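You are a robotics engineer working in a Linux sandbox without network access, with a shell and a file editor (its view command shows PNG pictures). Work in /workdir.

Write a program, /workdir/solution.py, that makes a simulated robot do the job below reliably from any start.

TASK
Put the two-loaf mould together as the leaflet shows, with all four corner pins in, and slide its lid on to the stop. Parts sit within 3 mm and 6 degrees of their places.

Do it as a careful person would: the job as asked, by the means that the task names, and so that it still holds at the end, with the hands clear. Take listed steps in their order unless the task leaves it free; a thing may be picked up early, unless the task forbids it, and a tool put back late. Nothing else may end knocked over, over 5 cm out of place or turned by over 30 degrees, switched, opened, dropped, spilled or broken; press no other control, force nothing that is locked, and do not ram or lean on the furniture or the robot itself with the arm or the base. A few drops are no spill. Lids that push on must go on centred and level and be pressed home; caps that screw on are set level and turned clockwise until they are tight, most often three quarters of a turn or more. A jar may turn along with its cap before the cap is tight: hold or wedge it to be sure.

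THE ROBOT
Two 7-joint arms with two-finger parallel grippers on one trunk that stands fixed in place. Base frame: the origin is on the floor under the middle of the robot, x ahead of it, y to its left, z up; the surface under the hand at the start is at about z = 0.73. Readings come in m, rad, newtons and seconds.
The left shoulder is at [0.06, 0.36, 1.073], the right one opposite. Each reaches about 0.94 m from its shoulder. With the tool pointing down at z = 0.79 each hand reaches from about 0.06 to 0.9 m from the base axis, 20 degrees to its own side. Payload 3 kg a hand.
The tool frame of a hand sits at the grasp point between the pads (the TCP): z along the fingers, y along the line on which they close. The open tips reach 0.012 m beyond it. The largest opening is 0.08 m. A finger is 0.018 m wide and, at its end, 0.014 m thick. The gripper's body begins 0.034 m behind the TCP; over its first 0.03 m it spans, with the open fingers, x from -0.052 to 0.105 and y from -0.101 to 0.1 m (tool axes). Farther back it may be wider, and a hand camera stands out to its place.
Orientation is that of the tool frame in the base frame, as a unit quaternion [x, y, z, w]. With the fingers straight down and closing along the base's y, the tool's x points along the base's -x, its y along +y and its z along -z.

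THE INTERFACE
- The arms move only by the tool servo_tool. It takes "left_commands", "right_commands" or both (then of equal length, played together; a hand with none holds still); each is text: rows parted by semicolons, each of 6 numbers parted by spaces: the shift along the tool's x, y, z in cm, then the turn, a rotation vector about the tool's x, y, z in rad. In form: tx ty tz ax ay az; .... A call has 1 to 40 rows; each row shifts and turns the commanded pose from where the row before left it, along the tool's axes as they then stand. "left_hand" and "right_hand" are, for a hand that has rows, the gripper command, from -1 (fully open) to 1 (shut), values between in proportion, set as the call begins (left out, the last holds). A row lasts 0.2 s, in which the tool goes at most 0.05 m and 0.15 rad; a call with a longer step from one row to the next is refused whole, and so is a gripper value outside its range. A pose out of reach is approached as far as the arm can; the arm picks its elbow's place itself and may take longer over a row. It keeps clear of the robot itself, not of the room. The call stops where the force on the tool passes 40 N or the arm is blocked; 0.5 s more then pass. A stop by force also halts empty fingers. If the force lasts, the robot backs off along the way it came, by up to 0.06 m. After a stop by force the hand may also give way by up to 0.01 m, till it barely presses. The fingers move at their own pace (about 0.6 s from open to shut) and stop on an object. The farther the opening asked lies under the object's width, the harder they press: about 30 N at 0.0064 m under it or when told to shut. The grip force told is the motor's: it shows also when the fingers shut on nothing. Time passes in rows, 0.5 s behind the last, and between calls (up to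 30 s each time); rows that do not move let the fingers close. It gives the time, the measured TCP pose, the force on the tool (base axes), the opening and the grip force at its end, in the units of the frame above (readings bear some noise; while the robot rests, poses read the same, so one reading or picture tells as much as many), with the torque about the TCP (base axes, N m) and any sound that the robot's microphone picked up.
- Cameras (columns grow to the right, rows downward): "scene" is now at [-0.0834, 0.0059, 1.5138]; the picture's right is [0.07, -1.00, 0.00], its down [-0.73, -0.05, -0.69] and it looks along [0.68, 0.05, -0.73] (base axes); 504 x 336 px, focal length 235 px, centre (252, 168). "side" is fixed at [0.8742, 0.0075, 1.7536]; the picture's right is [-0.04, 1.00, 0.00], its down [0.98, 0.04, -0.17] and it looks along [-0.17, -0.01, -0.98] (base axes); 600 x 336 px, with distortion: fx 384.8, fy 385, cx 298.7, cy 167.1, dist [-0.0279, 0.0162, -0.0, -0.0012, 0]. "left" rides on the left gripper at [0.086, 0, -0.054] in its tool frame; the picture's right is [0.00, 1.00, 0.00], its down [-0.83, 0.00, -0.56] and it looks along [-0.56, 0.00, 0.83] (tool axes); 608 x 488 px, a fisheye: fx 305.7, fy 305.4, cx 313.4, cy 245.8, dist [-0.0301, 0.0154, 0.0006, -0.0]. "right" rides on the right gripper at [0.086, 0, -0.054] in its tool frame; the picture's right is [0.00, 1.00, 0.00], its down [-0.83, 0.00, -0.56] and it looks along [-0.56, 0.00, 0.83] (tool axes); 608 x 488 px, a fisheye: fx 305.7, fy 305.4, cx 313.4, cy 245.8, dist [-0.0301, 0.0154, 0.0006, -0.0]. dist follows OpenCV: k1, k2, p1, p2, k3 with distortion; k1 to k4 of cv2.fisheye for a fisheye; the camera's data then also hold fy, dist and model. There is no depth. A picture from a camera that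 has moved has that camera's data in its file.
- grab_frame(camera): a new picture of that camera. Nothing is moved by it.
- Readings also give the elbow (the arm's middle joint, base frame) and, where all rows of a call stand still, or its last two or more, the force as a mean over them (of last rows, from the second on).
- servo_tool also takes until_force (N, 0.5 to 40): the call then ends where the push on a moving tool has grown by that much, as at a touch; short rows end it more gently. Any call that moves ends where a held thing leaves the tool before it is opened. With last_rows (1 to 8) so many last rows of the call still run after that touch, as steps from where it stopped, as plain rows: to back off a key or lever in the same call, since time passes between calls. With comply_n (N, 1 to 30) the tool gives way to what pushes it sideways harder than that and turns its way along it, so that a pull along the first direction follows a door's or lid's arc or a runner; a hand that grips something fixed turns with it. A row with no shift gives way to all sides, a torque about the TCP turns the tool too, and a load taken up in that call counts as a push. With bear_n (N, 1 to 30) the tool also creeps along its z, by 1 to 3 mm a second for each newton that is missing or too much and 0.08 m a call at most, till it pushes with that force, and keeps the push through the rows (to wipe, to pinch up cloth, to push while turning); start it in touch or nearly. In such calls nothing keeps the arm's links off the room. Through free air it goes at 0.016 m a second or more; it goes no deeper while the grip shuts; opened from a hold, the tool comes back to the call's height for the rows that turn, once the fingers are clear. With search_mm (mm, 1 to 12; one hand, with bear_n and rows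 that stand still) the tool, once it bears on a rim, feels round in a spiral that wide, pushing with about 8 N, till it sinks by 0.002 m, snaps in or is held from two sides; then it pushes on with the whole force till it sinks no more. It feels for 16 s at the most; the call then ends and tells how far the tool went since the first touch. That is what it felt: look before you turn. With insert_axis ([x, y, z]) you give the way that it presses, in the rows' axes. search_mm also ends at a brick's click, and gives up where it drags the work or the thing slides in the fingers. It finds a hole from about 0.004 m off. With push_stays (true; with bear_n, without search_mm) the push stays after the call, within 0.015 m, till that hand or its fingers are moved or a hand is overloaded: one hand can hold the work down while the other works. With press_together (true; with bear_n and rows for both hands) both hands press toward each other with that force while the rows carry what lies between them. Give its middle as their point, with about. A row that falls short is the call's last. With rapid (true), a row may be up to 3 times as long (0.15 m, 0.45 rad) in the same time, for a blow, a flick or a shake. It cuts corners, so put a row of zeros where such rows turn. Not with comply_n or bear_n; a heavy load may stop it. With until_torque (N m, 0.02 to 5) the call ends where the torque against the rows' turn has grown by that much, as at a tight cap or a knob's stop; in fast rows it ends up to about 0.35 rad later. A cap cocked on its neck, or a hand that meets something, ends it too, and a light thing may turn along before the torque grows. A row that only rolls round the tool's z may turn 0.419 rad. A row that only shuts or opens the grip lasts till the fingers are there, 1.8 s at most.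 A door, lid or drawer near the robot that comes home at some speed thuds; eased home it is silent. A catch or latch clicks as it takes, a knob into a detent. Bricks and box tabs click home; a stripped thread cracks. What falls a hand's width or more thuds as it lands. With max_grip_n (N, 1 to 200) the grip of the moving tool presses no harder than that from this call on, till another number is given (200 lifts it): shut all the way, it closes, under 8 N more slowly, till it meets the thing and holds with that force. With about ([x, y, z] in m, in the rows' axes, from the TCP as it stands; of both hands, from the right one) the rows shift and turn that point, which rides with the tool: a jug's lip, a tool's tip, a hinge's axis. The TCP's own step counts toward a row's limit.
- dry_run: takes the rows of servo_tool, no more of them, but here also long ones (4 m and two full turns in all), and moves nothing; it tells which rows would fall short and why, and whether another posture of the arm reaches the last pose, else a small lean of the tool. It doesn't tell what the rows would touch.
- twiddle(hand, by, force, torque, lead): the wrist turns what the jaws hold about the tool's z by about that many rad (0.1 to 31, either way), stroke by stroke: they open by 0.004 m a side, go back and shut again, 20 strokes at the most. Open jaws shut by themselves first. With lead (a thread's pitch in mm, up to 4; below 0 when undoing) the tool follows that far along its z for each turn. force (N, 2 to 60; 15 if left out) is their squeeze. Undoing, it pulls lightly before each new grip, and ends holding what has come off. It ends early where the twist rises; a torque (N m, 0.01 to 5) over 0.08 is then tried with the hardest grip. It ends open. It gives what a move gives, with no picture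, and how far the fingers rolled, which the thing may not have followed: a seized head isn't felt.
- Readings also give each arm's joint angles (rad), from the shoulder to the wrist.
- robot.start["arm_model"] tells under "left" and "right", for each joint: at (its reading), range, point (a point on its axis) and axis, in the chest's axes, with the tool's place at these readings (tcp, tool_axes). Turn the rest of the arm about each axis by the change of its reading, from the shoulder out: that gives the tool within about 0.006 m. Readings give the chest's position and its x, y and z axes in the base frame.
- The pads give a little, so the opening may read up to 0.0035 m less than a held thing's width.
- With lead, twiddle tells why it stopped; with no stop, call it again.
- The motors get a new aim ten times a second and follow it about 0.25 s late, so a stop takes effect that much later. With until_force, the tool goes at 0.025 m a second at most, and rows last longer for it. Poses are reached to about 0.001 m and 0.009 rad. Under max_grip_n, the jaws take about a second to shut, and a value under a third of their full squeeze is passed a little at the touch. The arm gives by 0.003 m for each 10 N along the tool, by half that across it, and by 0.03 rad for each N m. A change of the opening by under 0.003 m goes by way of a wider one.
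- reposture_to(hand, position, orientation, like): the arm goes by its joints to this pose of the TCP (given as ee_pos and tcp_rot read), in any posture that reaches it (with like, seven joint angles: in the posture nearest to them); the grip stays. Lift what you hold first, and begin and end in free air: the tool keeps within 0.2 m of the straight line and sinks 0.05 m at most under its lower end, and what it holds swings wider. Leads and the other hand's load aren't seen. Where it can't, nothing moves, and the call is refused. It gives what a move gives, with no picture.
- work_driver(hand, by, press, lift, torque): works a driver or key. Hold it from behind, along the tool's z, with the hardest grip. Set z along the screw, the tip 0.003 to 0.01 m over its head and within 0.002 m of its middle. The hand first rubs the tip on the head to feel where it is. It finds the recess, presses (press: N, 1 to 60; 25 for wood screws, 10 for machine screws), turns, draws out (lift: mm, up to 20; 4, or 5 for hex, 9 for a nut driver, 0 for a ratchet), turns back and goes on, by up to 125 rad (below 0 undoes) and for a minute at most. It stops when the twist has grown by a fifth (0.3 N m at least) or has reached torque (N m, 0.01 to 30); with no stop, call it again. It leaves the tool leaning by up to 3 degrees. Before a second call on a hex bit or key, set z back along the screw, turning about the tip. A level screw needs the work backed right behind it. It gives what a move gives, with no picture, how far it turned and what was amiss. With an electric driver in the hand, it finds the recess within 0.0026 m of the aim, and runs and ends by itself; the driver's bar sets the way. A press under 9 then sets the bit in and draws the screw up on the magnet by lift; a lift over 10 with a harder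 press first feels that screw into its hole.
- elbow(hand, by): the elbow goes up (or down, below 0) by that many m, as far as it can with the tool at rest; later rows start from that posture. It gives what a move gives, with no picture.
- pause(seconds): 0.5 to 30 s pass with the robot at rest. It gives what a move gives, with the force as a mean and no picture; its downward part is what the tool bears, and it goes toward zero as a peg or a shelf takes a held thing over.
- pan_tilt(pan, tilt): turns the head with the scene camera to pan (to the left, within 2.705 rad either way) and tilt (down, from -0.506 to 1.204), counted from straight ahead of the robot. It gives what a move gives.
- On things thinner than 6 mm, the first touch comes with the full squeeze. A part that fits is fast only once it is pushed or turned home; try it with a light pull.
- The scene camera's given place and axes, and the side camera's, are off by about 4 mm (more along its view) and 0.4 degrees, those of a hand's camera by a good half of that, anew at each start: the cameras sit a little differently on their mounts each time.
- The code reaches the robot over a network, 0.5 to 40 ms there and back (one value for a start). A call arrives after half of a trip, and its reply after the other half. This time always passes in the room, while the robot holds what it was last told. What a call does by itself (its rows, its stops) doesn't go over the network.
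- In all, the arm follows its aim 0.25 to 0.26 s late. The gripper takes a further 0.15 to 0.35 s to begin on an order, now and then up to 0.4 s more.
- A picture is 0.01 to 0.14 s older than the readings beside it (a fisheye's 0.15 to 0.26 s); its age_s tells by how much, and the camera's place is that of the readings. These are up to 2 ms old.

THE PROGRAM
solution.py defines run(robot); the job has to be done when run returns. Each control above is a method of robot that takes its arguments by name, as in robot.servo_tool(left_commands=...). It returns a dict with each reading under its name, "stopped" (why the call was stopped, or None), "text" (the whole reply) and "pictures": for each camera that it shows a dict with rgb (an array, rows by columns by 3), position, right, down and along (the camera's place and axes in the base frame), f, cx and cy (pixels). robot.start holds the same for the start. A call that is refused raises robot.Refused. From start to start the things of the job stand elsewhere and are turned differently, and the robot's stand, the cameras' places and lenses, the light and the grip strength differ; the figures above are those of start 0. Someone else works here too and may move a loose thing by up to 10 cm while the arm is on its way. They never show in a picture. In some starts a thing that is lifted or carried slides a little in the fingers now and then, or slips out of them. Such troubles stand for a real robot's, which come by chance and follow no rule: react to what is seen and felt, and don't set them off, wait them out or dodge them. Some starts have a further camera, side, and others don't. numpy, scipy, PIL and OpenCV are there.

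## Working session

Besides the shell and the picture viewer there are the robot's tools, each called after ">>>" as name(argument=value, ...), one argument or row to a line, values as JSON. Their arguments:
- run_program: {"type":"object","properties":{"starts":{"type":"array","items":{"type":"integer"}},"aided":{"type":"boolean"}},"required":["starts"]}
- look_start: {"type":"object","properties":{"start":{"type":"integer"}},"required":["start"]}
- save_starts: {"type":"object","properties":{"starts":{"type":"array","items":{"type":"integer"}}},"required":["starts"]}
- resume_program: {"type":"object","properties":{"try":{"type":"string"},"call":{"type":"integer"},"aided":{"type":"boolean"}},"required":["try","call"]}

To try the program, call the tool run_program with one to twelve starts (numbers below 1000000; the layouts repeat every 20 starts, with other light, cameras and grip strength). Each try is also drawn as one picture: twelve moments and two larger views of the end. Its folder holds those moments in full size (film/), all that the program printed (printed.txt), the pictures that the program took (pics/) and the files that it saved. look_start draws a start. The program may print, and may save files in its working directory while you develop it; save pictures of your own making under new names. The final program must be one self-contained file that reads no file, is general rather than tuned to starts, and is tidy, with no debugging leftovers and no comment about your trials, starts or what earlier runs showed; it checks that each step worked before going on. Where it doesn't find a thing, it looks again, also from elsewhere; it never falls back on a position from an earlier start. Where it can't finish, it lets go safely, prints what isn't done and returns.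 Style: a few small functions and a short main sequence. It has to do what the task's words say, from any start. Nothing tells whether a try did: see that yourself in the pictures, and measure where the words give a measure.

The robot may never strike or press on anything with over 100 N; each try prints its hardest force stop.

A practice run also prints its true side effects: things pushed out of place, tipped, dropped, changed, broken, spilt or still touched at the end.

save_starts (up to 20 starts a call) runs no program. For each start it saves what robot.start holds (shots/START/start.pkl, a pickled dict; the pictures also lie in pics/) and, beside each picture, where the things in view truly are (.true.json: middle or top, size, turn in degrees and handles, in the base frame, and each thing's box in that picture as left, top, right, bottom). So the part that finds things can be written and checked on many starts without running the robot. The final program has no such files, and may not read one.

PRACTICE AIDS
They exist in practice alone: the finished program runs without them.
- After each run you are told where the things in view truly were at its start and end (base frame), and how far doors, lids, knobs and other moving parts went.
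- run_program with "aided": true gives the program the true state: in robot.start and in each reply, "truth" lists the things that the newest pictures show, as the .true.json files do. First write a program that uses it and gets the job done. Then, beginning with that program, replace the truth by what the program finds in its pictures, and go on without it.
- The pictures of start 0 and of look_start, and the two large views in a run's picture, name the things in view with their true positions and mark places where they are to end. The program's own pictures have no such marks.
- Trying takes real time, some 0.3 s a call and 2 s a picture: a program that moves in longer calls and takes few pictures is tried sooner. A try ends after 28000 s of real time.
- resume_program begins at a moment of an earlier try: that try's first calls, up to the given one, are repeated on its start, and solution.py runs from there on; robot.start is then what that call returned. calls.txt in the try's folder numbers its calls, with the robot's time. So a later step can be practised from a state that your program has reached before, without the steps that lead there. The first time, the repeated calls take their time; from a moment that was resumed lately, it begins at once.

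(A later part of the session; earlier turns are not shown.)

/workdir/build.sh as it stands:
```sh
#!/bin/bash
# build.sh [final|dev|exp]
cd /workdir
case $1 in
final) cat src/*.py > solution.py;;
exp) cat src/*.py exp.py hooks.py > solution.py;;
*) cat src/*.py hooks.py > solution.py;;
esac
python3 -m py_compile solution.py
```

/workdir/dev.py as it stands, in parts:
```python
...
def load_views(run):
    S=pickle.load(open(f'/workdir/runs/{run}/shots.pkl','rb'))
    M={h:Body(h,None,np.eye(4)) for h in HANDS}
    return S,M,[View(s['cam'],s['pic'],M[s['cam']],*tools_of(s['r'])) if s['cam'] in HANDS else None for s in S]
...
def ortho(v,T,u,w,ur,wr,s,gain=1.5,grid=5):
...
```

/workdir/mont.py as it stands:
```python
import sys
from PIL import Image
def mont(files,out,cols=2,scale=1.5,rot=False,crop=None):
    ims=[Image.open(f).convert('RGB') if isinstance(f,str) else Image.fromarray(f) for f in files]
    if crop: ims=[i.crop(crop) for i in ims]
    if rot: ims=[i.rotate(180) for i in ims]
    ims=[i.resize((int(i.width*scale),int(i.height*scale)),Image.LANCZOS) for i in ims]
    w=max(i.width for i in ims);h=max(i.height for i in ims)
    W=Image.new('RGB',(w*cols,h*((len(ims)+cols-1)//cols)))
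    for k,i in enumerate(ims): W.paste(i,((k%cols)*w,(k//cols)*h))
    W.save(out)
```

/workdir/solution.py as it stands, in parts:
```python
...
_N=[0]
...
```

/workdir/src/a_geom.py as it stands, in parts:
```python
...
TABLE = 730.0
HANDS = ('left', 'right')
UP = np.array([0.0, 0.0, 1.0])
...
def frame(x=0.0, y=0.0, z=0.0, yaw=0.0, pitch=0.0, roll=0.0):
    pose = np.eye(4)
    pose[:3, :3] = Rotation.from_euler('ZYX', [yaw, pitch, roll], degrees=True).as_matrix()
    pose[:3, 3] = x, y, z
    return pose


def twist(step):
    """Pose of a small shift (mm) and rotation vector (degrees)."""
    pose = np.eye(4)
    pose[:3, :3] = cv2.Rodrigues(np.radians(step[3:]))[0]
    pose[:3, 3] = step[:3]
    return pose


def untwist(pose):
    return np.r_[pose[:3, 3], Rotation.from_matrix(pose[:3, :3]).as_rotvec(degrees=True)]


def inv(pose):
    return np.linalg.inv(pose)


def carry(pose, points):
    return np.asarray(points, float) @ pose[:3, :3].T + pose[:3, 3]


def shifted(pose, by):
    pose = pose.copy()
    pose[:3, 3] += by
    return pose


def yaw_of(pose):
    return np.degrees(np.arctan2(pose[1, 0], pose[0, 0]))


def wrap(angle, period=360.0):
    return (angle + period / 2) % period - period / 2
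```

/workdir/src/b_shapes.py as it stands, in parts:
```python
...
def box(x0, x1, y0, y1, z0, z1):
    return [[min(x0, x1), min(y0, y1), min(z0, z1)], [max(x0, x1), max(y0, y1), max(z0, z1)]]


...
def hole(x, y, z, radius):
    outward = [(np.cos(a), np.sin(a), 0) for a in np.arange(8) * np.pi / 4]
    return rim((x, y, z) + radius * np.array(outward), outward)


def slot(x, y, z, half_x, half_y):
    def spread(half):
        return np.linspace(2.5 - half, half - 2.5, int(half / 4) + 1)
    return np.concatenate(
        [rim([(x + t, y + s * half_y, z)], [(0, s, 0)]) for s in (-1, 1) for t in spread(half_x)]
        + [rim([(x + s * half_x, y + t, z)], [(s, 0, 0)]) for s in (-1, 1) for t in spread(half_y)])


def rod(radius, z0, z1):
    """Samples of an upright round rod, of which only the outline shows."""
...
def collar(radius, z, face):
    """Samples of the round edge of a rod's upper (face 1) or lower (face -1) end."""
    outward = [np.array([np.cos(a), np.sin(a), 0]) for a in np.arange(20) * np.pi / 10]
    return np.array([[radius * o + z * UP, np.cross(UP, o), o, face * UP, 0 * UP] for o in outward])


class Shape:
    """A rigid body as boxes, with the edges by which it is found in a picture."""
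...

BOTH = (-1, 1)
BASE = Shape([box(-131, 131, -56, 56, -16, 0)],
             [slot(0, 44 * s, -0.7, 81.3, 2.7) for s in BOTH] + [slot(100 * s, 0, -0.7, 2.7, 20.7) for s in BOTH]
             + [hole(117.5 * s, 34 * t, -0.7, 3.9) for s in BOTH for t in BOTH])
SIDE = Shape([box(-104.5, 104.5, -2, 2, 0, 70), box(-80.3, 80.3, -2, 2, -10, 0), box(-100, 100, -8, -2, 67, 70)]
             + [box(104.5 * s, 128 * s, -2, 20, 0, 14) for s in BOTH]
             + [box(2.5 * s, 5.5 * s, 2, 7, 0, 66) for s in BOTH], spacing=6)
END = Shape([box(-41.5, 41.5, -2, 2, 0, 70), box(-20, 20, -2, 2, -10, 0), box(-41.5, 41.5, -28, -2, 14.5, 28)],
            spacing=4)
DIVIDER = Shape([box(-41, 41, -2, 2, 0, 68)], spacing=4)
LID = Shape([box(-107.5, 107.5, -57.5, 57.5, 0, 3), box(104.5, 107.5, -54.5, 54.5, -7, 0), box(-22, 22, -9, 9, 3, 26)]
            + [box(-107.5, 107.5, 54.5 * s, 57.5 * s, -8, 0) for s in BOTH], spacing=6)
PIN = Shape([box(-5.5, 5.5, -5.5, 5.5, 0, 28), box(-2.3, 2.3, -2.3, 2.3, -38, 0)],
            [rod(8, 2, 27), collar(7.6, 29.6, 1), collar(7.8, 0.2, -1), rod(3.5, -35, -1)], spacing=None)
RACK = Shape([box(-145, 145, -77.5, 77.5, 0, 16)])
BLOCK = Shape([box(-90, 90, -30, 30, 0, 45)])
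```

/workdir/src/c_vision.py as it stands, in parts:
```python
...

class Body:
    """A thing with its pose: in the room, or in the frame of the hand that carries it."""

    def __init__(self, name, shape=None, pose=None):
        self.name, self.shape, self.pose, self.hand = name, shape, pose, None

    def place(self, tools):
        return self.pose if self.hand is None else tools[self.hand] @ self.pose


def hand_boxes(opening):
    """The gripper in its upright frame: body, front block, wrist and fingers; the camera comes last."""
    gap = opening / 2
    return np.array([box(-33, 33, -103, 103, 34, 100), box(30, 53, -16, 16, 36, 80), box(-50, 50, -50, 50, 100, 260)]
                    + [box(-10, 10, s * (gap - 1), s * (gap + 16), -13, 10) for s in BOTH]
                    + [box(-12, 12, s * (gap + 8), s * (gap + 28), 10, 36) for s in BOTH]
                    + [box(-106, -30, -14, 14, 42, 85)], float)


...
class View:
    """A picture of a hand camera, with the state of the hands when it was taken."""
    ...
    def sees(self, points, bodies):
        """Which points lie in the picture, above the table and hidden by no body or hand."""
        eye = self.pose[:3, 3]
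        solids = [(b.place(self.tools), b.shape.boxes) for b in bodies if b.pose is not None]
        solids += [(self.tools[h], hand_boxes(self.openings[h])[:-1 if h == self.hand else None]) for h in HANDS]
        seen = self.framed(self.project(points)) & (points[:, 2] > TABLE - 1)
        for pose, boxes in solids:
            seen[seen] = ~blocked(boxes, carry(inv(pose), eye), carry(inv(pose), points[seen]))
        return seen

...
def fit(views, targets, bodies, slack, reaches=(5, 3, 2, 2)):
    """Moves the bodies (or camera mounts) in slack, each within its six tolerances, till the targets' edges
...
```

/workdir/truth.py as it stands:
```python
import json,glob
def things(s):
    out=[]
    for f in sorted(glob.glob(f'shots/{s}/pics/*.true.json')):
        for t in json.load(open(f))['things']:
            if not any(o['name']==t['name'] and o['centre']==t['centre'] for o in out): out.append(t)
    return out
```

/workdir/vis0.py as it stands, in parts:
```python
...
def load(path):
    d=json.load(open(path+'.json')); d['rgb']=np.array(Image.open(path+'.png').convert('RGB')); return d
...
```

View /workdir/v/a.png

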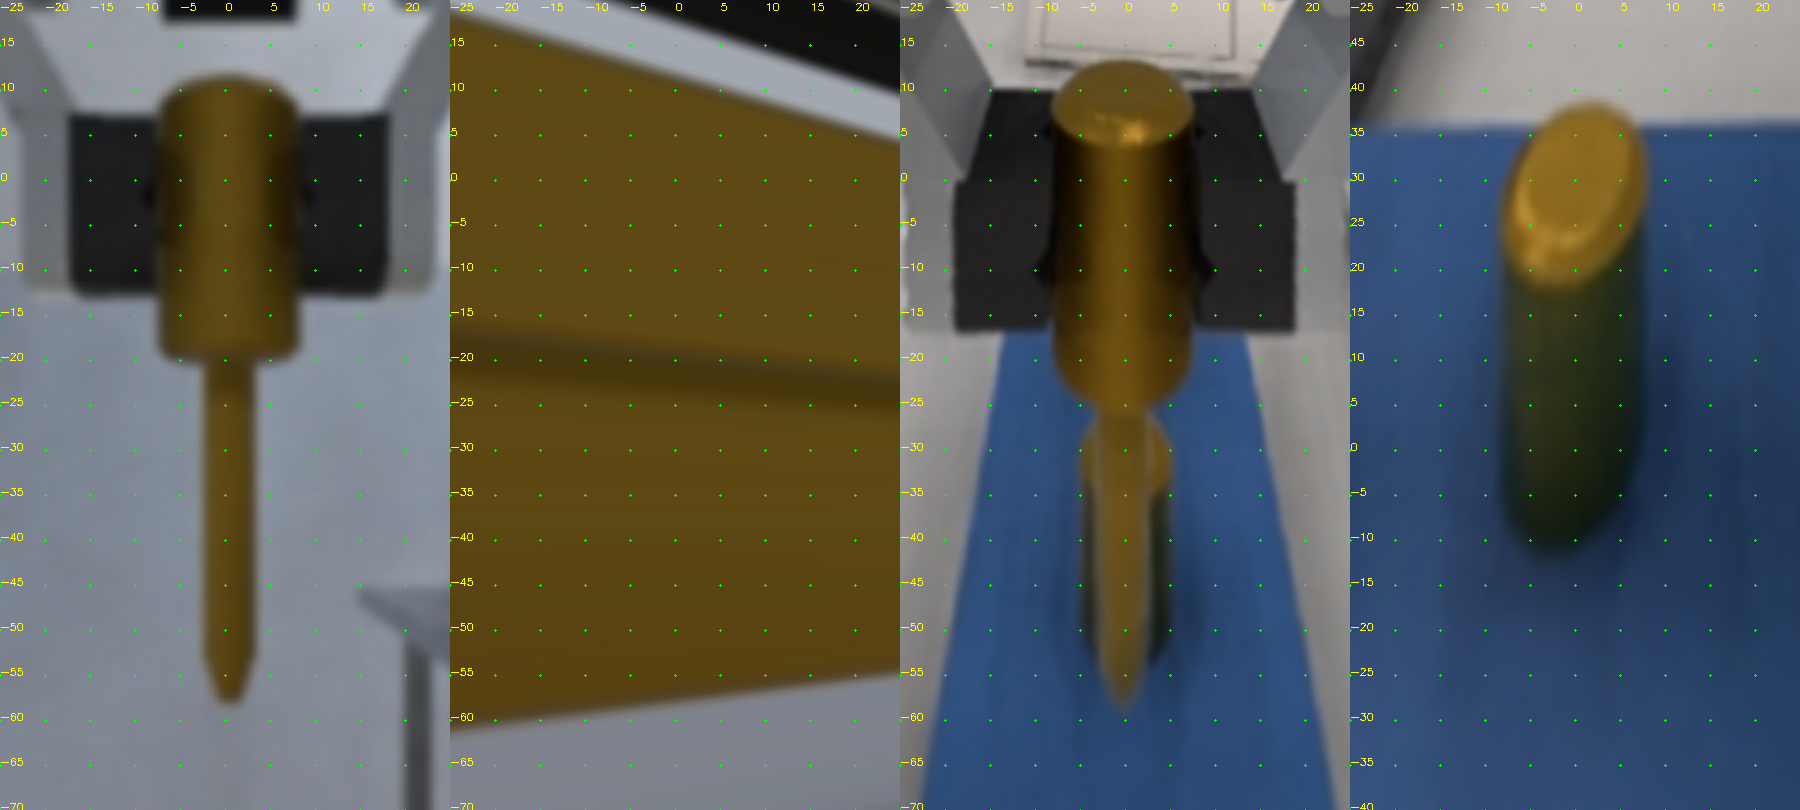

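```bash
cd /workdir; cat > t.py <<'E'
from dev import *
import pickle
S,M,V=load_views('007_start0')
P,MM=pickle.load(open('s7fit.pkl','rb'))
for h in HANDS: M[h].pose=MM[h]
ims=[ortho(V[25],P['s1']@frame(0,7,0),(1,0,0),(0,0,1),(-25,25),(35,80),9,2),ortho(V[24],P['s2']@frame(0,7,0),(1,0,0),(0,0,1),(-25,25),(35,80),9,2),ortho(V[24],P['s1']@frame(0,7,0),(1,0,0),(0,0,1),(-25,25),(35,80),9,2),ortho(V[22],P['s1']@frame(0,0,70),(1,0,0),(0,1,0),(-115,-65),(-20,25),9,2),
ortho(V[22],P['s1']@frame(0,0,14),(1,0,0),(0,1,0),(-135,-85),(-20,25),9,2),ortho(V[22],P['s2']@frame(0,0,14),(1,0,0),(0,1,0),(-135,-85),(-20,25),9,2),ortho(V[25],P['s2']@frame(0,0,14),(1,0,0),(0,1,0),(85,135),(-20,25),9,2),ortho(V[24],P['s2']@frame(0,0,14),(1,0,0),(0,1,0),(85,135),(-20,25),9,2)]
mont(ims,'v/a.png',4,1)
for s in (9,10,16):
    st=pickle.load(open(f'shots/{s}/start.pkl','rb'));print({k:st[k] for k in st if 'rot' in k or 'joint' in k or 'elbow' in k})
from truth import things
for s in range(20): print([(s,t['centre'],t['size']) for t in things(s) if 'drying' in t['name']],end='')
E
python3 t.py
```

```text
{'left_tcp_rot': [0.0, 1.0, 0.0, 0.0], 'left_joint angles': [0.145, -0.222, 0.138, 2.443, 0.038, 0.918, 0.257], 'left_elbow': [0.0687, 0.3455, 1.399], 'right_tcp_rot': [0.0, 1.0, 0.0, 0.0], 'right_joint angles': [-0.716, 0.106, -0.054, 2.213, 0.009, 0.822, -0.775], 'right_elbow': [0.1433, -0.4397, 1.379]}
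{'left_tcp_rot': [0.0, 1.0, 0.0, 0.0], 'left_joint angles': [-0.665, 0.099, -0.049, 2.208, 0.007, 0.834, -0.719], 'left_elbow': [0.1449, 0.4347, 1.3807], 'right_tcp_rot': [0.0, 1.0, 0.0, 0.0], 'right_joint angles': [0.257, -0.042, 0.079, 2.276, 0.003, 0.908, 0.333], 'right_elbow': [0.1245, -0.3342, 1.3924]}
{'left_tcp_rot': [0.0, 1.0, 0.0, 0.0], 'left_joint angles': [-0.672, -0.36, -0.061, 2.517, -0.026, 0.984, -0.714], 'left_elbow': [0.0304, 0.3443, 1.3985], 'right_tcp_rot': [0.0, 1.0, 0.0, 0.0], 'right_joint angles': [0.093, 0.066, 0.072, 2.199, -0.007, 0.876, 0.168], 'right_elbow': [0.1619, -0.3457, 1.382]}
[][][][][(4, [0.75, 0.44, 0.742], [0.24, 0.28, 0.024])][][][][][(9, [0.75, 0.44, 0.742], [0.24, 0.28, 0.024])][][][(12, [0.75, 0.44, 0.742], [0.24, 0.28, 0.024])][(13, [0.75, 0.44, 0.742], [0.24, 0.28, 0.024])][][(15, [0.75, 0.44, 0.742], [0.24, 0.28, 0.024])][][][][]
```

View /workdir/v/a.png

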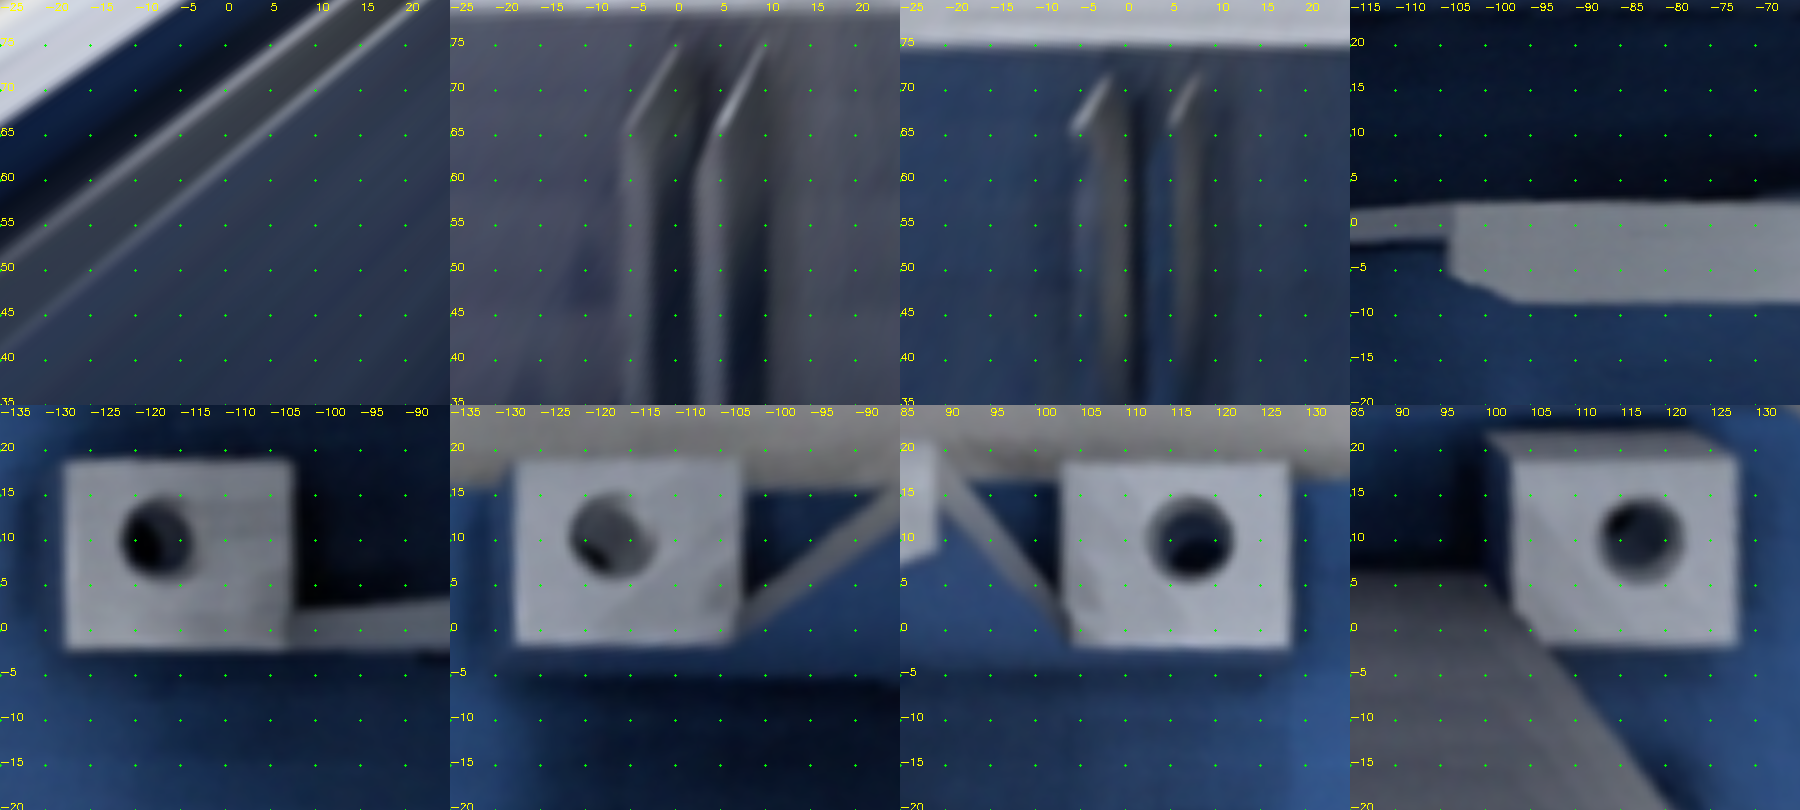

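```bash
cd /workdir; python3 - <<'E'
import re
s=open('src/b_shapes.py').read()
i=s.index('BOTH = (-1, 1)')
s=s[:i]+'''BOTH = (-1, 1)
BASE = Shape([box(-131, 131, -56, 56, -16, -0.3)],
             [slot(0, 44 * s, -0.7, 81.3, 2.7) for s in BOTH] + [slot(100 * s, 0, -0.7, 2.7, 20.7) for s in BOTH]
             + [hole(117.2 * s, 34 * t, -0.7, 3.8) for s in BOTH for t in BOTH])
SIDE = Shape([box(-104, 104, -2, 2, 0, 70), box(-80.3, 80.3, -2, 2, -10, 0), box(-99, 99, -8.7, -2, 67.2, 70)]
             + [box(102.8 * s, 128 * s, -2, 19, 0, 14) for s in BOTH]
             + [box(2.5 * s, 5.5 * s, 2, 7, 0, 65) for s in BOTH],
             [hole(117.2 * s, 10, 14, 4.4) for s in BOTH], spacing=6)
END = Shape([box(-41.5, 41.5, -2, 2, 0, 70), box(-19, 19, -2, 2, -10, 0), box(-41.5, 41.5, -28, -2, 14.8, 28)],
            [hole(34 * s, -17.2, 28, 4.2) for s in BOTH], spacing=4)
DIVIDER = Shape([box(-41, 41, -2, 2, 0, 68)], spacing=4)
LID = Shape([box(-107.5, 107.5, -57.5, 57.5, 0, 3), box(104.5, 107.5, -54.5, 54.5, -7, 0),
             box(-21.3, 21.3, -8.6, 8.6, 3, 25.5)]
            + [box(-107.5, 107.5, 54.5 * s, 57.5 * s, -8, 0) for s in BOTH], spacing=6)
PIN = Shape([box(-5.5, 5.5, -5.5, 5.5, 0, 28), box(-2, 2, -2, 2, -38, 0)],
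            [rod(7.8, 2, 27), collar(7.7, 29, 1), collar(7.7, 0.3, -1), rod(3, -32, -1)], spacing=None)
RACK = Shape([box(-145, 145, -77.5, 77.5, 0, 15)])
BLOCK = Shape([box(-89.7, 89.7, -29.7, 29.7, 0, 44.8)])


'''
open('src/b_shapes.py','w').write(s)
s=open('src/c_vision.py').read()
i=s.index('class Body');j=s.index('def hand_boxes')
s=s[:i]+'''class Body:
    """A thing with its pose in the frame of what bears it: another body, a hand (by name) or the room (None)."""

    def __init__(self, name, shape=None, pose=None, bearer=None, seat=None):
        self.name, self.shape, self.pose, self.bearer, self.seat = name, shape, pose, bearer, seat

    def place(self, tools=None):
        if self.bearer is None:
            return self.pose
        return (tools[self.bearer] if self.bearer in HANDS else self.bearer.place(tools)) @ self.pose

    def known(self):
        return self.bearer.known() if isinstance(self.bearer, Body) else self.pose is not None


'''+s[j:]
s=s.replace("if b.pose is not None]","if b.known()]")
open('src/c_vision.py','w').write(s)
E
cat > src/d_rig.py <<'E'
# ---------------------------------------------------------------- the robot

FLIP = np.diag([-1.0, 1.0, -1.0, 1.0])       # from a hand's upright frame (z up, camera at -x) to its tool frame
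WRIST_MIDDLE = {'left': -70, 'right': 60}    # the yaw in the middle of each wrist's range
SHOULDERS = {'left': (60, 360, 1073), 'right': (60, -360, 1073)}
PARKED = {'left': frame(470, 400, 990), 'right': frame(470, -420, 990)}


def hand_at(x, y, z, yaw=0.0, lean=0.0):
    return frame(x, y, z, yaw, -lean)


def coordinates(hand, pose):
    yaw, pitch, roll = Rotation.from_matrix(pose[:3, :3]).as_euler('ZYX', degrees=True)
    return np.r_[pose[:3, 3], WRIST_MIDDLE[hand] + wrap(yaw - WRIST_MIDDLE[hand]), pitch, roll]


def overreach(hand, pose):
    """How much farther than the arm comfortably stretches its wrist would be from the shoulder."""
    x, y, z = carry(inv(pose), SHOULDERS[hand])
    return np.hypot(np.hypot(x, y) - 88, z - 210) - 707


class Rig:
    """The robot: moves its hands to poses, keeps the readings and takes pictures."""

    def __init__(self, robot):
        self.robot, self.state = robot, robot.start
        self.aim = self.tools()
        self.mounts = {hand: Body('camera', pose=np.eye(4)) for hand in HANDS}
        self.settled = True

    def tool(self, hand):
        pose = frame(*np.array(self.state[hand + '_ee_pos']) * 1000)
        pose[:3, :3] = Rotation.from_quat(self.state[hand + '_tcp_rot']).as_matrix()
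        return pose @ FLIP

    def tools(self):
        return {hand: self.tool(hand) for hand in HANDS}

    def opening(self, hand):
        return self.state[hand + '_width'] * 1000

    def force(self, hand):
        return np.array(self.state[hand + '_wrist_force'])

    def settle(self):
        if not self.settled:
            self.state, self.settled = self.robot.pause(seconds=0.9), True

    def look(self, hand):
        self.settle()
        picture = self.robot.grab_frame(camera=hand)['pictures'][hand]
        return View(hand, picture, self.mounts[hand], self.tools(), {h: self.opening(h) for h in HANDS})

    def move(self, hand, *goals, step=35.0, opening=None, rest=0, **options):
        """Leads the aim through the goals in rows of at most step mm. False if the robot stopped on the way."""
        path = [self.aim[hand]]
        for goal in goals:
            start, end = coordinates(hand, path[-1]), coordinates(hand, goal)
            count = int(max(np.linalg.norm((end - start)[:3]) / step, np.linalg.norm((end - start)[3:]) / 7)) + 1
            path += [frame(*c) for c in np.linspace(start, end, count + 1)[1:]]
        path += [path[-1]] * rest
        if opening is not None:
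            options[hand + '_hand'] = 1 - opening / 40
        self.settled = False
        for first in range(0, len(path) - 1, 40):
            piece = path[first:first + 41]
            rows = [untwist(FLIP @ inv(a) @ b @ FLIP) * np.repeat([0.1, np.pi / 180], 3) for a, b in zip(piece, piece[1:])]
            options[hand + '_commands'] = ';'.join(' '.join(f'{v:.5f}' for v in row) for row in rows)
            self.state = self.robot.servo_tool(**options)
            self.aim[hand] = self.tool(hand) if self.state['stopped'] or 'bear_n' in options else piece[-1]
            if self.state['stopped']:
                return False
        return True

    def travel(self, hand, *goals, **options):
        """A move through free air, after which the aim is reckoned anew from where the hand is."""
        arrived = self.move(hand, *goals, **options)
        self.aim[hand] = self.aim[hand] @ twist(untwist(inv(self.aim[hand]) @ self.tool(hand)) / 2)
        return arrived

    def grip(self, hand, opening, **options):
        return self.move(hand, opening=opening, rest=6, **options)


E
cat > src/e_bench.py <<'E'
# ---------------------------------------------------------------- the things on the table

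ON_TABLE = (15, 15, 0.4, 0.05, 0.05, 8)      # tolerances of a fit: shifts along and turns about a thing's own axes
IN_HOLDER = (1.5, 1, 1, 0.7, 0.7, 0.5)
IN_FINGERS = (4, 0.3, 4, 0.2, 3, 0.2)
MOUNT = (3, 3, 3, 0.3, 0.3, 0.3)


class Trouble(Exception):
    """A step did not work out."""


class Bench:
    """The robot and what it knows of the things on the table."""

    def __init__(self, robot):
        self.rig = Rig(robot)
        self.base, self.rack, self.block = Body('base', BASE), Body('rack', RACK), Body('pin holder', BLOCK)
        self.lid = Body('lid', LID, seat=frame(0, 0, 70))
        self.sides = [Body('near side', SIDE, frame(0, 12, 15.6), self.rack, frame(0, -44)),
                      Body('far side', SIDE, frame(0, 56, 15.6), self.rack, frame(0, 44, 0, 180))]
        self.ends = [Body('left end', END, frame(-94, -40, 15.6), self.rack, frame(-100, 0, 0, -90)),
                     Body('right end', END, frame(94, -40, 15.6), self.rack, frame(100, 0, 0, 90))]
        self.pins = [Body(f'pin {k + 1}', PIN, frame(45 * k - 67.5, 0, 45), self.block, frame(117.2 * s, 34 * t, 28, 180))
                     for k, (s, t) in enumerate([(-1, 1), (-1, -1), (1, 1), (1, -1)])]
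        self.divider = Body('divider', DIVIDER, frame(0, -45, 5), self.rack, frame(0, 0, 0, 90))
        self.parts = [*self.sides, *self.ends, *self.pins, self.divider, self.lid]
        self.bodies = [self.base, self.rack, self.block, *self.parts]

    def group(self, *bearers):
        """The bodies with all that they bear."""
        return [body for body in self.bodies if body in bearers or body.bearer in bearers]

    def refine(self, view, body, slack=ON_TABLE, reaches=(5, 3, 2, 2)):
        return fit([view], self.group(body), self.bodies, {body: slack}, reaches)

    def search(self, view, body):
        raise NotImplementedError

    def spot(self, view, body):
        """Brings the pose of a thing on the table up to date. False if the picture does not show it."""
        before = body.pose
        if before is not None and self.refine(view, body) > 0.5:
            return True
        body.pose = self.search(view, body)
        if body.pose is not None and self.refine(view, body, reaches=(9, 6, 4, 3, 2, 2)) > 0.5:
            return True
        body.pose = before
        return False


E
cat > src/f_job.py <<'E'
# ---------------------------------------------------------------- the steps

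TRAVEL = 905.0      # the height of the fingers at which what they carry clears everything


def hop(rig, hand, goal, **options):
    """Goes up, over and down to the goal."""
    here = rig.aim[hand]
    if np.linalg.norm((goal - here)[:2, 3]) < 12 and abs(wrap(yaw_of(goal) - yaw_of(here))) < 10:
        path = [goal]
    else:
        path = [shifted(pose, (TRAVEL - pose[2, 3]) * UP) for pose in (here, goal) if pose[2, 3] < TRAVEL] + [goal]
    if not rig.travel(hand, *path, **options):
        raise Trouble(f'the {hand} hand was stopped on its way')


def leaning(hand, grasp, places, least=0):
    """The grasp with the smallest lean about the fingers' line at which the hand reaches it at all the places."""
    grasps = [grasp @ hand_at(0, 0, 0, 0, lean) for lean in sorted(range(-26, 27, 2), key=abs) if abs(lean) >= least]
    return min(grasps, key=lambda g: max(0, *(overreach(hand, place @ g) for place in places)))


def survey(bench):
    rig = bench.rig
    rounds = {'right': ([bench.base, bench.lid, bench.block],
                        [(690, -150, 990, 0), (720, -150, 900, 90), (700, -150, 880, 180), (740, -100, 860, 0)]),
              'left': ([bench.base, bench.lid, bench.rack],
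                       [(690, 100, 990, 0), (720, 60, 920, -90), (680, 60, 900, -180), (700, 60, 890, 0)])}
    hop(rig, 'left', PARKED['left'])
    for hand, (things, stations) in rounds.items():
        views = []
        for station in stations:
            hop(rig, hand, hand_at(*station), opening=80)
            views.append(rig.look(hand))
            for thing in things:
                if thing.pose is None:
                    bench.spot(views[-1], thing)
            found = [thing for thing in things if thing.pose is not None]
            slack = {thing: (10, 10, 0, 0, 0, 5) for thing in found} | {rig.mounts[hand]: MOUNT}
            for thing in found:
                thing.pose = frame(*thing.pose[:2, 3], bench.height(thing), yaw_of(thing.pose))
            print('calibration', fit(views, bench.group(*found), bench.bodies, slack, (7, 5, 3, 2, 2)), untwist(rig.mounts[hand].pose))
        hop(rig, hand, PARKED[hand])


def locate(bench, hand, thing):
    view = bench.rig.look(hand)
    if not bench.spot(view, thing):
        raise Trouble(f'the {thing.name} was not found')
    return view


def pick(bench, hand, part, grasp, opening, width):
    rig = bench.rig
    holder = part.bearer or part
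    for _ in range(4):
        hop(rig, hand, shifted(part.place() @ grasp, 60 * UP), opening=80)
        before = part.place()
        view = locate(bench, hand, holder)
        if part.bearer:
            bench.refine(view, part, IN_HOLDER, (3, 2, 2))
        if np.linalg.norm((part.place() - before)[:3, 3]) < 8:
            break
    goal = part.place() @ grasp
    rig.travel(hand, shifted(goal, 40 * UP), opening=opening, rest=3)
    if not rig.move(hand, goal, step=5, until_force=8):
        raise Trouble(f'the fingers met something on their way to the {part.name}')
    rig.grip(hand, 0)
    if abs(rig.opening(hand) - width) > 2.5:
        raise Trouble(f'the {part.name} was missed')
    part.pose, part.bearer = inv(grasp), hand
    rig.move(hand, shifted(rig.aim[hand], 45 * UP), step=8)


def hold_over(bench, hand, part, way):
    """Brings the carried part to a pose over the base."""
    rig, base = bench.rig, bench.base
    hop(rig, hand, shifted(base.pose @ way @ inv(part.pose), 8 * UP))
    for _ in range(3):
        view = locate(bench, hand, base)
        share = bench.refine(view, part, IN_FINGERS if part.shape is not LID else (0.3, 3, 3, 2, 0.3, 0.5))
        goal = base.pose @ way @ inv(part.pose)
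        miss = untwist(inv(goal) @ rig.tool(hand))
        print('  held', share, untwist(part.pose), 'miss', miss)
        rig.aim[hand] = rig.tool(hand)
        rig.move(hand, goal, step=5)
        if np.linalg.norm(miss[:2]) < 3:
            return


def let_go(bench, hand, part, opening, bearer):
    rig = bench.rig
    place = part.place(rig.tools())
    part.pose, part.bearer = (inv(bearer.pose) @ place if bearer else place), bearer
    rig.grip(hand, opening)
    rig.move(hand, shifted(rig.aim[hand], 60 * UP), step=12)
    rig.grip(hand, 80)


def install(bench, hand, part, grasp, opening, width, ways):
    rig, base = bench.rig, bench.base
    print('==', part.name)
    grasp = leaning(hand, grasp, [part.place(), base.pose @ part.seat])
    pick(bench, hand, part, grasp, opening, width)
    hold_over(bench, hand, part, part.seat @ ways[0])
    rig.move(hand, *[base.pose @ part.seat @ way @ inv(part.pose) for way in [*ways[1:], frame(0, 0, -4)]], step=4, until_force=10)
    print('  seated', untwist(inv(base.pose @ part.seat) @ part.place(rig.tools())))
    let_go(bench, hand, part, opening, base)
    view = locate(bench, hand, base)
    print('  check', bench.refine(view, part, IN_HOLDER), untwist(inv(part.seat) @ part.pose))


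def corners(body):
    low, high = body.shape.boxes[0]
    return carry(body.pose, [(x, y, 0) for x in (low[0], high[0]) for y in (low[1], high[1])])


def draw_base(bench):
    rig, base, lid = bench.rig, bench.base, bench.lid
    left, right = corners(bench.rack)[:, 1].min() - 131, corners(bench.block)[:, 1].max() + 131
    y = max(min(left - 22, -30), min((left + right) / 2, right + 22))
    target, parking = frame(632, y, TABLE + 16, -90), frame(762, y, TABLE + 8, -90)
    grasp = leaning('left', frame(0, 0, 17, 90), [lid.pose, parking])
    pick(bench, 'left', lid, grasp, 62, 44)
    hop(rig, 'left', frame(660, 230, 850, -90) @ grasp)
    hook = hand_at(0, -30, 0, 90, 15)
    hop(rig, 'right', shifted(base.pose @ hook, 70 * UP), opening=60)
    locate(bench, 'right', base)
    rig.travel('right', shifted(base.pose @ hook, 24 * UP))
    rig.move('right', shifted(base.pose @ hook, 8 * UP), step=2, until_force=6)
    height = rig.tool('right')[2, 3] - base.pose[2, 3]
    hook = hand_at(0, -43, height - 6, 90, 15)
    rig.move('right', base.pose @ hand_at(0, -30, height - 5, 90, 15), base.pose @ hook, step=4)
    rig.move('right', target @ hook, step=8)
    rig.move('right', target @ hand_at(0, -41, height + 6, 90, 15), shifted(target @ hook, 70 * UP), step=15)
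    base.pose = target
    locate(bench, 'right', base)
    print('base', untwist(inv(target) @ base.pose))
    hop(rig, 'right', PARKED['right'])
    hop(rig, 'left', shifted(parking @ grasp, 20 * UP))
    rig.move('left', shifted(parking @ grasp, -5 * UP), step=4, until_force=8)
    let_go(bench, 'left', lid, 62, None)


def slide_lid(bench):
    rig, base, lid, hand = bench.rig, bench.base, bench.lid, 'right'
    pick(bench, hand, lid, frame(0, 0, 17, -90), 62, 44)
    hold_over(bench, hand, lid, lid.seat @ frame(220, 0, 1))
    for x in (205, 190, 150, 100, 50, 10, -5):
        if not rig.move(hand, base.pose @ lid.seat @ frame(x, 0, 1) @ inv(lid.pose), step=4, until_force=8):
            break
    print('  seated', untwist(inv(base.pose @ lid.seat) @ lid.place(rig.tools())))
    let_go(bench, hand, lid, 62, base)
    view = locate(bench, hand, base)
    print('  check', bench.refine(view, lid, IN_HOLDER), untwist(inv(lid.seat) @ lid.pose))


def run(robot):
    bench = Bench(robot)
    rig = bench.rig
    survey(bench)
    draw_base(bench)
    for side, yaw in zip(bench.sides, (0, 180)):
        install(bench, 'left', side, frame(0, 2.5, 55, yaw), 32, 9, [frame(0, 0, 18)])
    for end, x in zip(bench.ends, (0, -18)):
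        install(bench, 'left', end, frame(x, 0, 57, 180), 20, 4,
                [frame(0, 15, 75, 15), frame(0, 15, 63, 15), frame(0, 15, 63), frame(0, 2.5, 60), frame(0, 2.5, 12), frame(0, 0, 12)])
    hop(rig, 'left', PARKED['left'])
    for pin in bench.pins:
        install(bench, 'right', pin, frame(-2 * np.sign(pin.seat[0, 3]), 0, 20), 32, 15.6, [frame(0, 0, 44)])
    hop(rig, 'right', PARKED['right'])
    install(bench, 'left', bench.divider, frame(0, 0, 55), 20, 4, [frame(0, 0, 75)])
    hop(rig, 'left', PARKED['left'])
    slide_lid(bench)
    hop(rig, 'right', PARKED['right'])
E
cat > hooks.py <<'E'


# ---- dev-only logging
import pickle as _pk, os as _os
_SHOTS=[];_B=[None];_N=[0]
def _wrap():
    mv,lk,bi,sp=Rig.move,Rig.look,Bench.__init__,Bench.spot
    def init(s,r): bi(s,r);_B[0]=s
    def move(s,h,*g,**k):
        ok=mv(s,h,*g,**k);r=s.state
        c=coordinates(h,s.tool(h));e=c-coordinates(h,g[-1] if g else s.aim[h])
        f=lambda a,n=1:' '.join(f'{v:.{n}f}' for v in a)
        snd=[l[:100] for l in r['text'].split('\n') if 'sound' in l or 'hear' in l]
        print(f"  #{_N[0]} t{r['t']:.0f} {h[0]} [{f(c)}] e[{f(e[:3])}|{f(e[3:])}] F[{f(s.force(h))}] T[{f(r[h+'_wrist_torque'],2)}] w{s.opening(h):.1f}",(r['stopped'] or '')[:130].replace('the force on the tool changed by as much as was asked','touch'),*snd)
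        return ok
    def look(s,h):
        s.settle();rb=s.robot;got={}
        class P:
            def __getattr__(_,n): return getattr(rb,n)
            def grab_frame(_,**k): got['r']=rb.grab_frame(**k);return got['r']
        s.robot=P()
        try: v=lk(s,h)
        finally: s.robot=rb
        v.index=len(_SHOTS);v.truth=got['r'].get('truth')
        _SHOTS.append(dict(cam=h,call=_N[0],pic=got['r']['pictures'][h],truth=v.truth,mount=s.mounts[h].pose.copy(),
            world=[(b.name,b.pose,getattr(b.bearer,'name',b.bearer)) for b in _B[0].bodies],r={k:x for k,x in s.state.items() if k not in('pictures','arm_model')}))
        print(f'  shot {v.index} {h}')
        return v
    rf=Bench.refine
    def refine(s,v,b,*a,**k):
        p=b.pose;q=rf(s,v,b,*a,**k);print(f'    refine {b.name} {q:.2f}',untwist(inv(p)@b.pose));return q
    Rig.move,Rig.look,Bench.__init__,Bench.refine=move,look,init,refine
    Bench.height=lambda s,b:{'base':746,'lid':738}.get(b.name,730)
    def search(s,v,b):
        t=v.truth;t=t['things'] if isinstance(t,dict) else t
        n={'base':'black mould base','lid':'black sliding lid','rack':'copper divider','pin holder':'brass corner pin'}[b.name]
        c=[x for x in t if x['name']==n]
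        if not c: return None
        p=np.mean([x['centre'] for x in c],0)*1000
        if b.name=='rack': return frame(p[0],p[1],730,c[0]['yaw'])@frame(0,45,0)
        if b.name=='pin holder':
            if len(c)<4: return None
            c=sorted(c,key=lambda x:x['centre'][0]);d=np.subtract(c[-1]['centre'],c[0]['centre'])
            return frame(p[0],p[1],730,np.degrees(np.arctan2(d[1],d[0])))
        return frame(p[0],p[1],s.height(b),c[0]['yaw'])
    Bench.search=search
class _Count:
    def __init__(s,r): s._r=r;s.start=r.start;s.Refused=r.Refused
    def __getattr__(s,n):
        f=getattr(s._r,n)
        def g(**k): _N[0]+=1;return f(**k)
        return g
_wrap()
_run=run
def run(robot):
    np.set_printoptions(precision=2,suppress=True,linewidth=170)
    try: _run(_Count(robot))
    finally:
        _pk.dump(_SHOTS,open('shots.pkl','wb'))
        print('\n'*3+'.'*2500)
E
./build.sh dev
```

```text
(no output)
```

>>> run_program(
  starts=[0],
  aided=true,
)

```text
start 0: the program crashed; ended at 120 s after 56 calls; force stops 0; side effects: mould side2 is still touched; picture: runs/008_start0/film.png
truly, at the start (base frame, m): black mould base middle [0.834, -0.066, 0.738], turned -82.0 degrees; black sliding lid middle [0.628, -0.111, 0.747], turned -88.0 degrees; long mould side middle [0.738, 0.199, 0.776], turned -6.0 degrees; short mould end middle [0.637, 0.14, 0.775], turned -6.0 degrees; long mould side middle [0.743, 0.243, 0.776], turned -6.0 degrees; short mould end middle [0.824, 0.119, 0.775], turned -6.0 degrees; copper divider middle [0.731, 0.138, 0.769], turned -6.0 degrees; brass corner pin middle [0.703, -0.278, 0.771], turned -89.0 degrees; brass corner pin middle [0.748, -0.277, 0.771], turned -89.0 degrees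; brass corner pin middle [0.793, -0.276, 0.771], turned -89.0 degrees; brass corner pin middle [0.838, -0.275, 0.771], turned -89.0 degrees; pin holder middle [0.771, -0.277, 0.752], turned 1.0 degrees; red press bar middle [0.75, 0.338, 0.76], turned 0.0 degrees; slotted holder middle [0.736, 0.182, 0.745], turned -6.0 degrees; white nozzle middle [0.657, 0.48, 0.75], turned -90.0 degrees; grey clamp plate middle [0.75, 0.406, 0.76], turned 0.0 degrees
truly, at the end (base frame, m): black mould base middle [0.631, -0.065, 0.738], turned -90.0 degrees; black sliding lid middle [0.764, -0.064, 0.747], turned -90.0 degrees; long mould side middle [0.738, 0.199, 0.776], turned -6.0 degrees; short mould end middle [0.637, 0.14, 0.775], turned -6.0 degrees; long mould side middle [0.743, 0.243, 0.776], turned -6.0 degrees; short mould end middle [0.824, 0.119, 0.775], turned -6.0 degrees; copper divider middle [0.731, 0.138, 0.769], turned -6.0 degrees; brass corner pin middle [0.703, -0.278, 0.771], turned -89.0 degrees; brass corner pin middle [0.748, -0.277, 0.771], turned -89.0 degrees; brass corner pin middle [0.793, -0.276, 0.771], turned -89.0 degrees; brass corner pin middle [0.838, -0.275, 0.771], turned -89.0 degrees; slotted holder middle [0.736, 0.182, 0.745], turned -6.0 degrees; red press bar middle [0.75, 0.338, 0.76], turned 0.0 degrees; grey clamp plate middle [0.75, 0.406, 0.76], turned 0.0 degrees; ribbed drying board middle [0.75, 0.44, 0.742], turned -90.0 degrees; brass thumb nut middle [0.765, 0.48, 0.75], turned -90.0 degrees
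....................................................................................................................................................................................................................................................................................................................................................................................................................................................................................................................................................................................................................................................................................................................................................................................................................................................................................................................................................................................................................................................................................................................................................................................................................................................................................................................................................................................................................................................................................................................................................................................................................................................................
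Traceback (most recent call last):
  File "solution.py", line 667, in run
    try: _run(_Count(robot))
         ~~~~^^^^^^^^^^^^^^^
  File "solution.py", line 599, in run
    install(bench, 'left', side, frame(0, 2.5, 55, yaw), 32, 9, [frame(0, 0, 18)])
    ~~~~~~~^^^^^^^^^^^^^^^^^^^^^^^^^^^^^^^^^^^^^^^^^^^^^^^^^^^^^^^^^^^^^^^^^^^^^^^
  File "solution.py", line 539, in install
    pick(bench, hand, part, grasp, opening, width)
    ~~~~^^^^^^^^^^^^^^^^^^^^^^^^^^^^^^^^^^^^^^^^^^
  File "solution.py", line 502, in pick
    raise Trouble(f'the fingers met something on their way to the {part.name}')
<run_path>.Trouble: the fingers met something on their way to the near side
```

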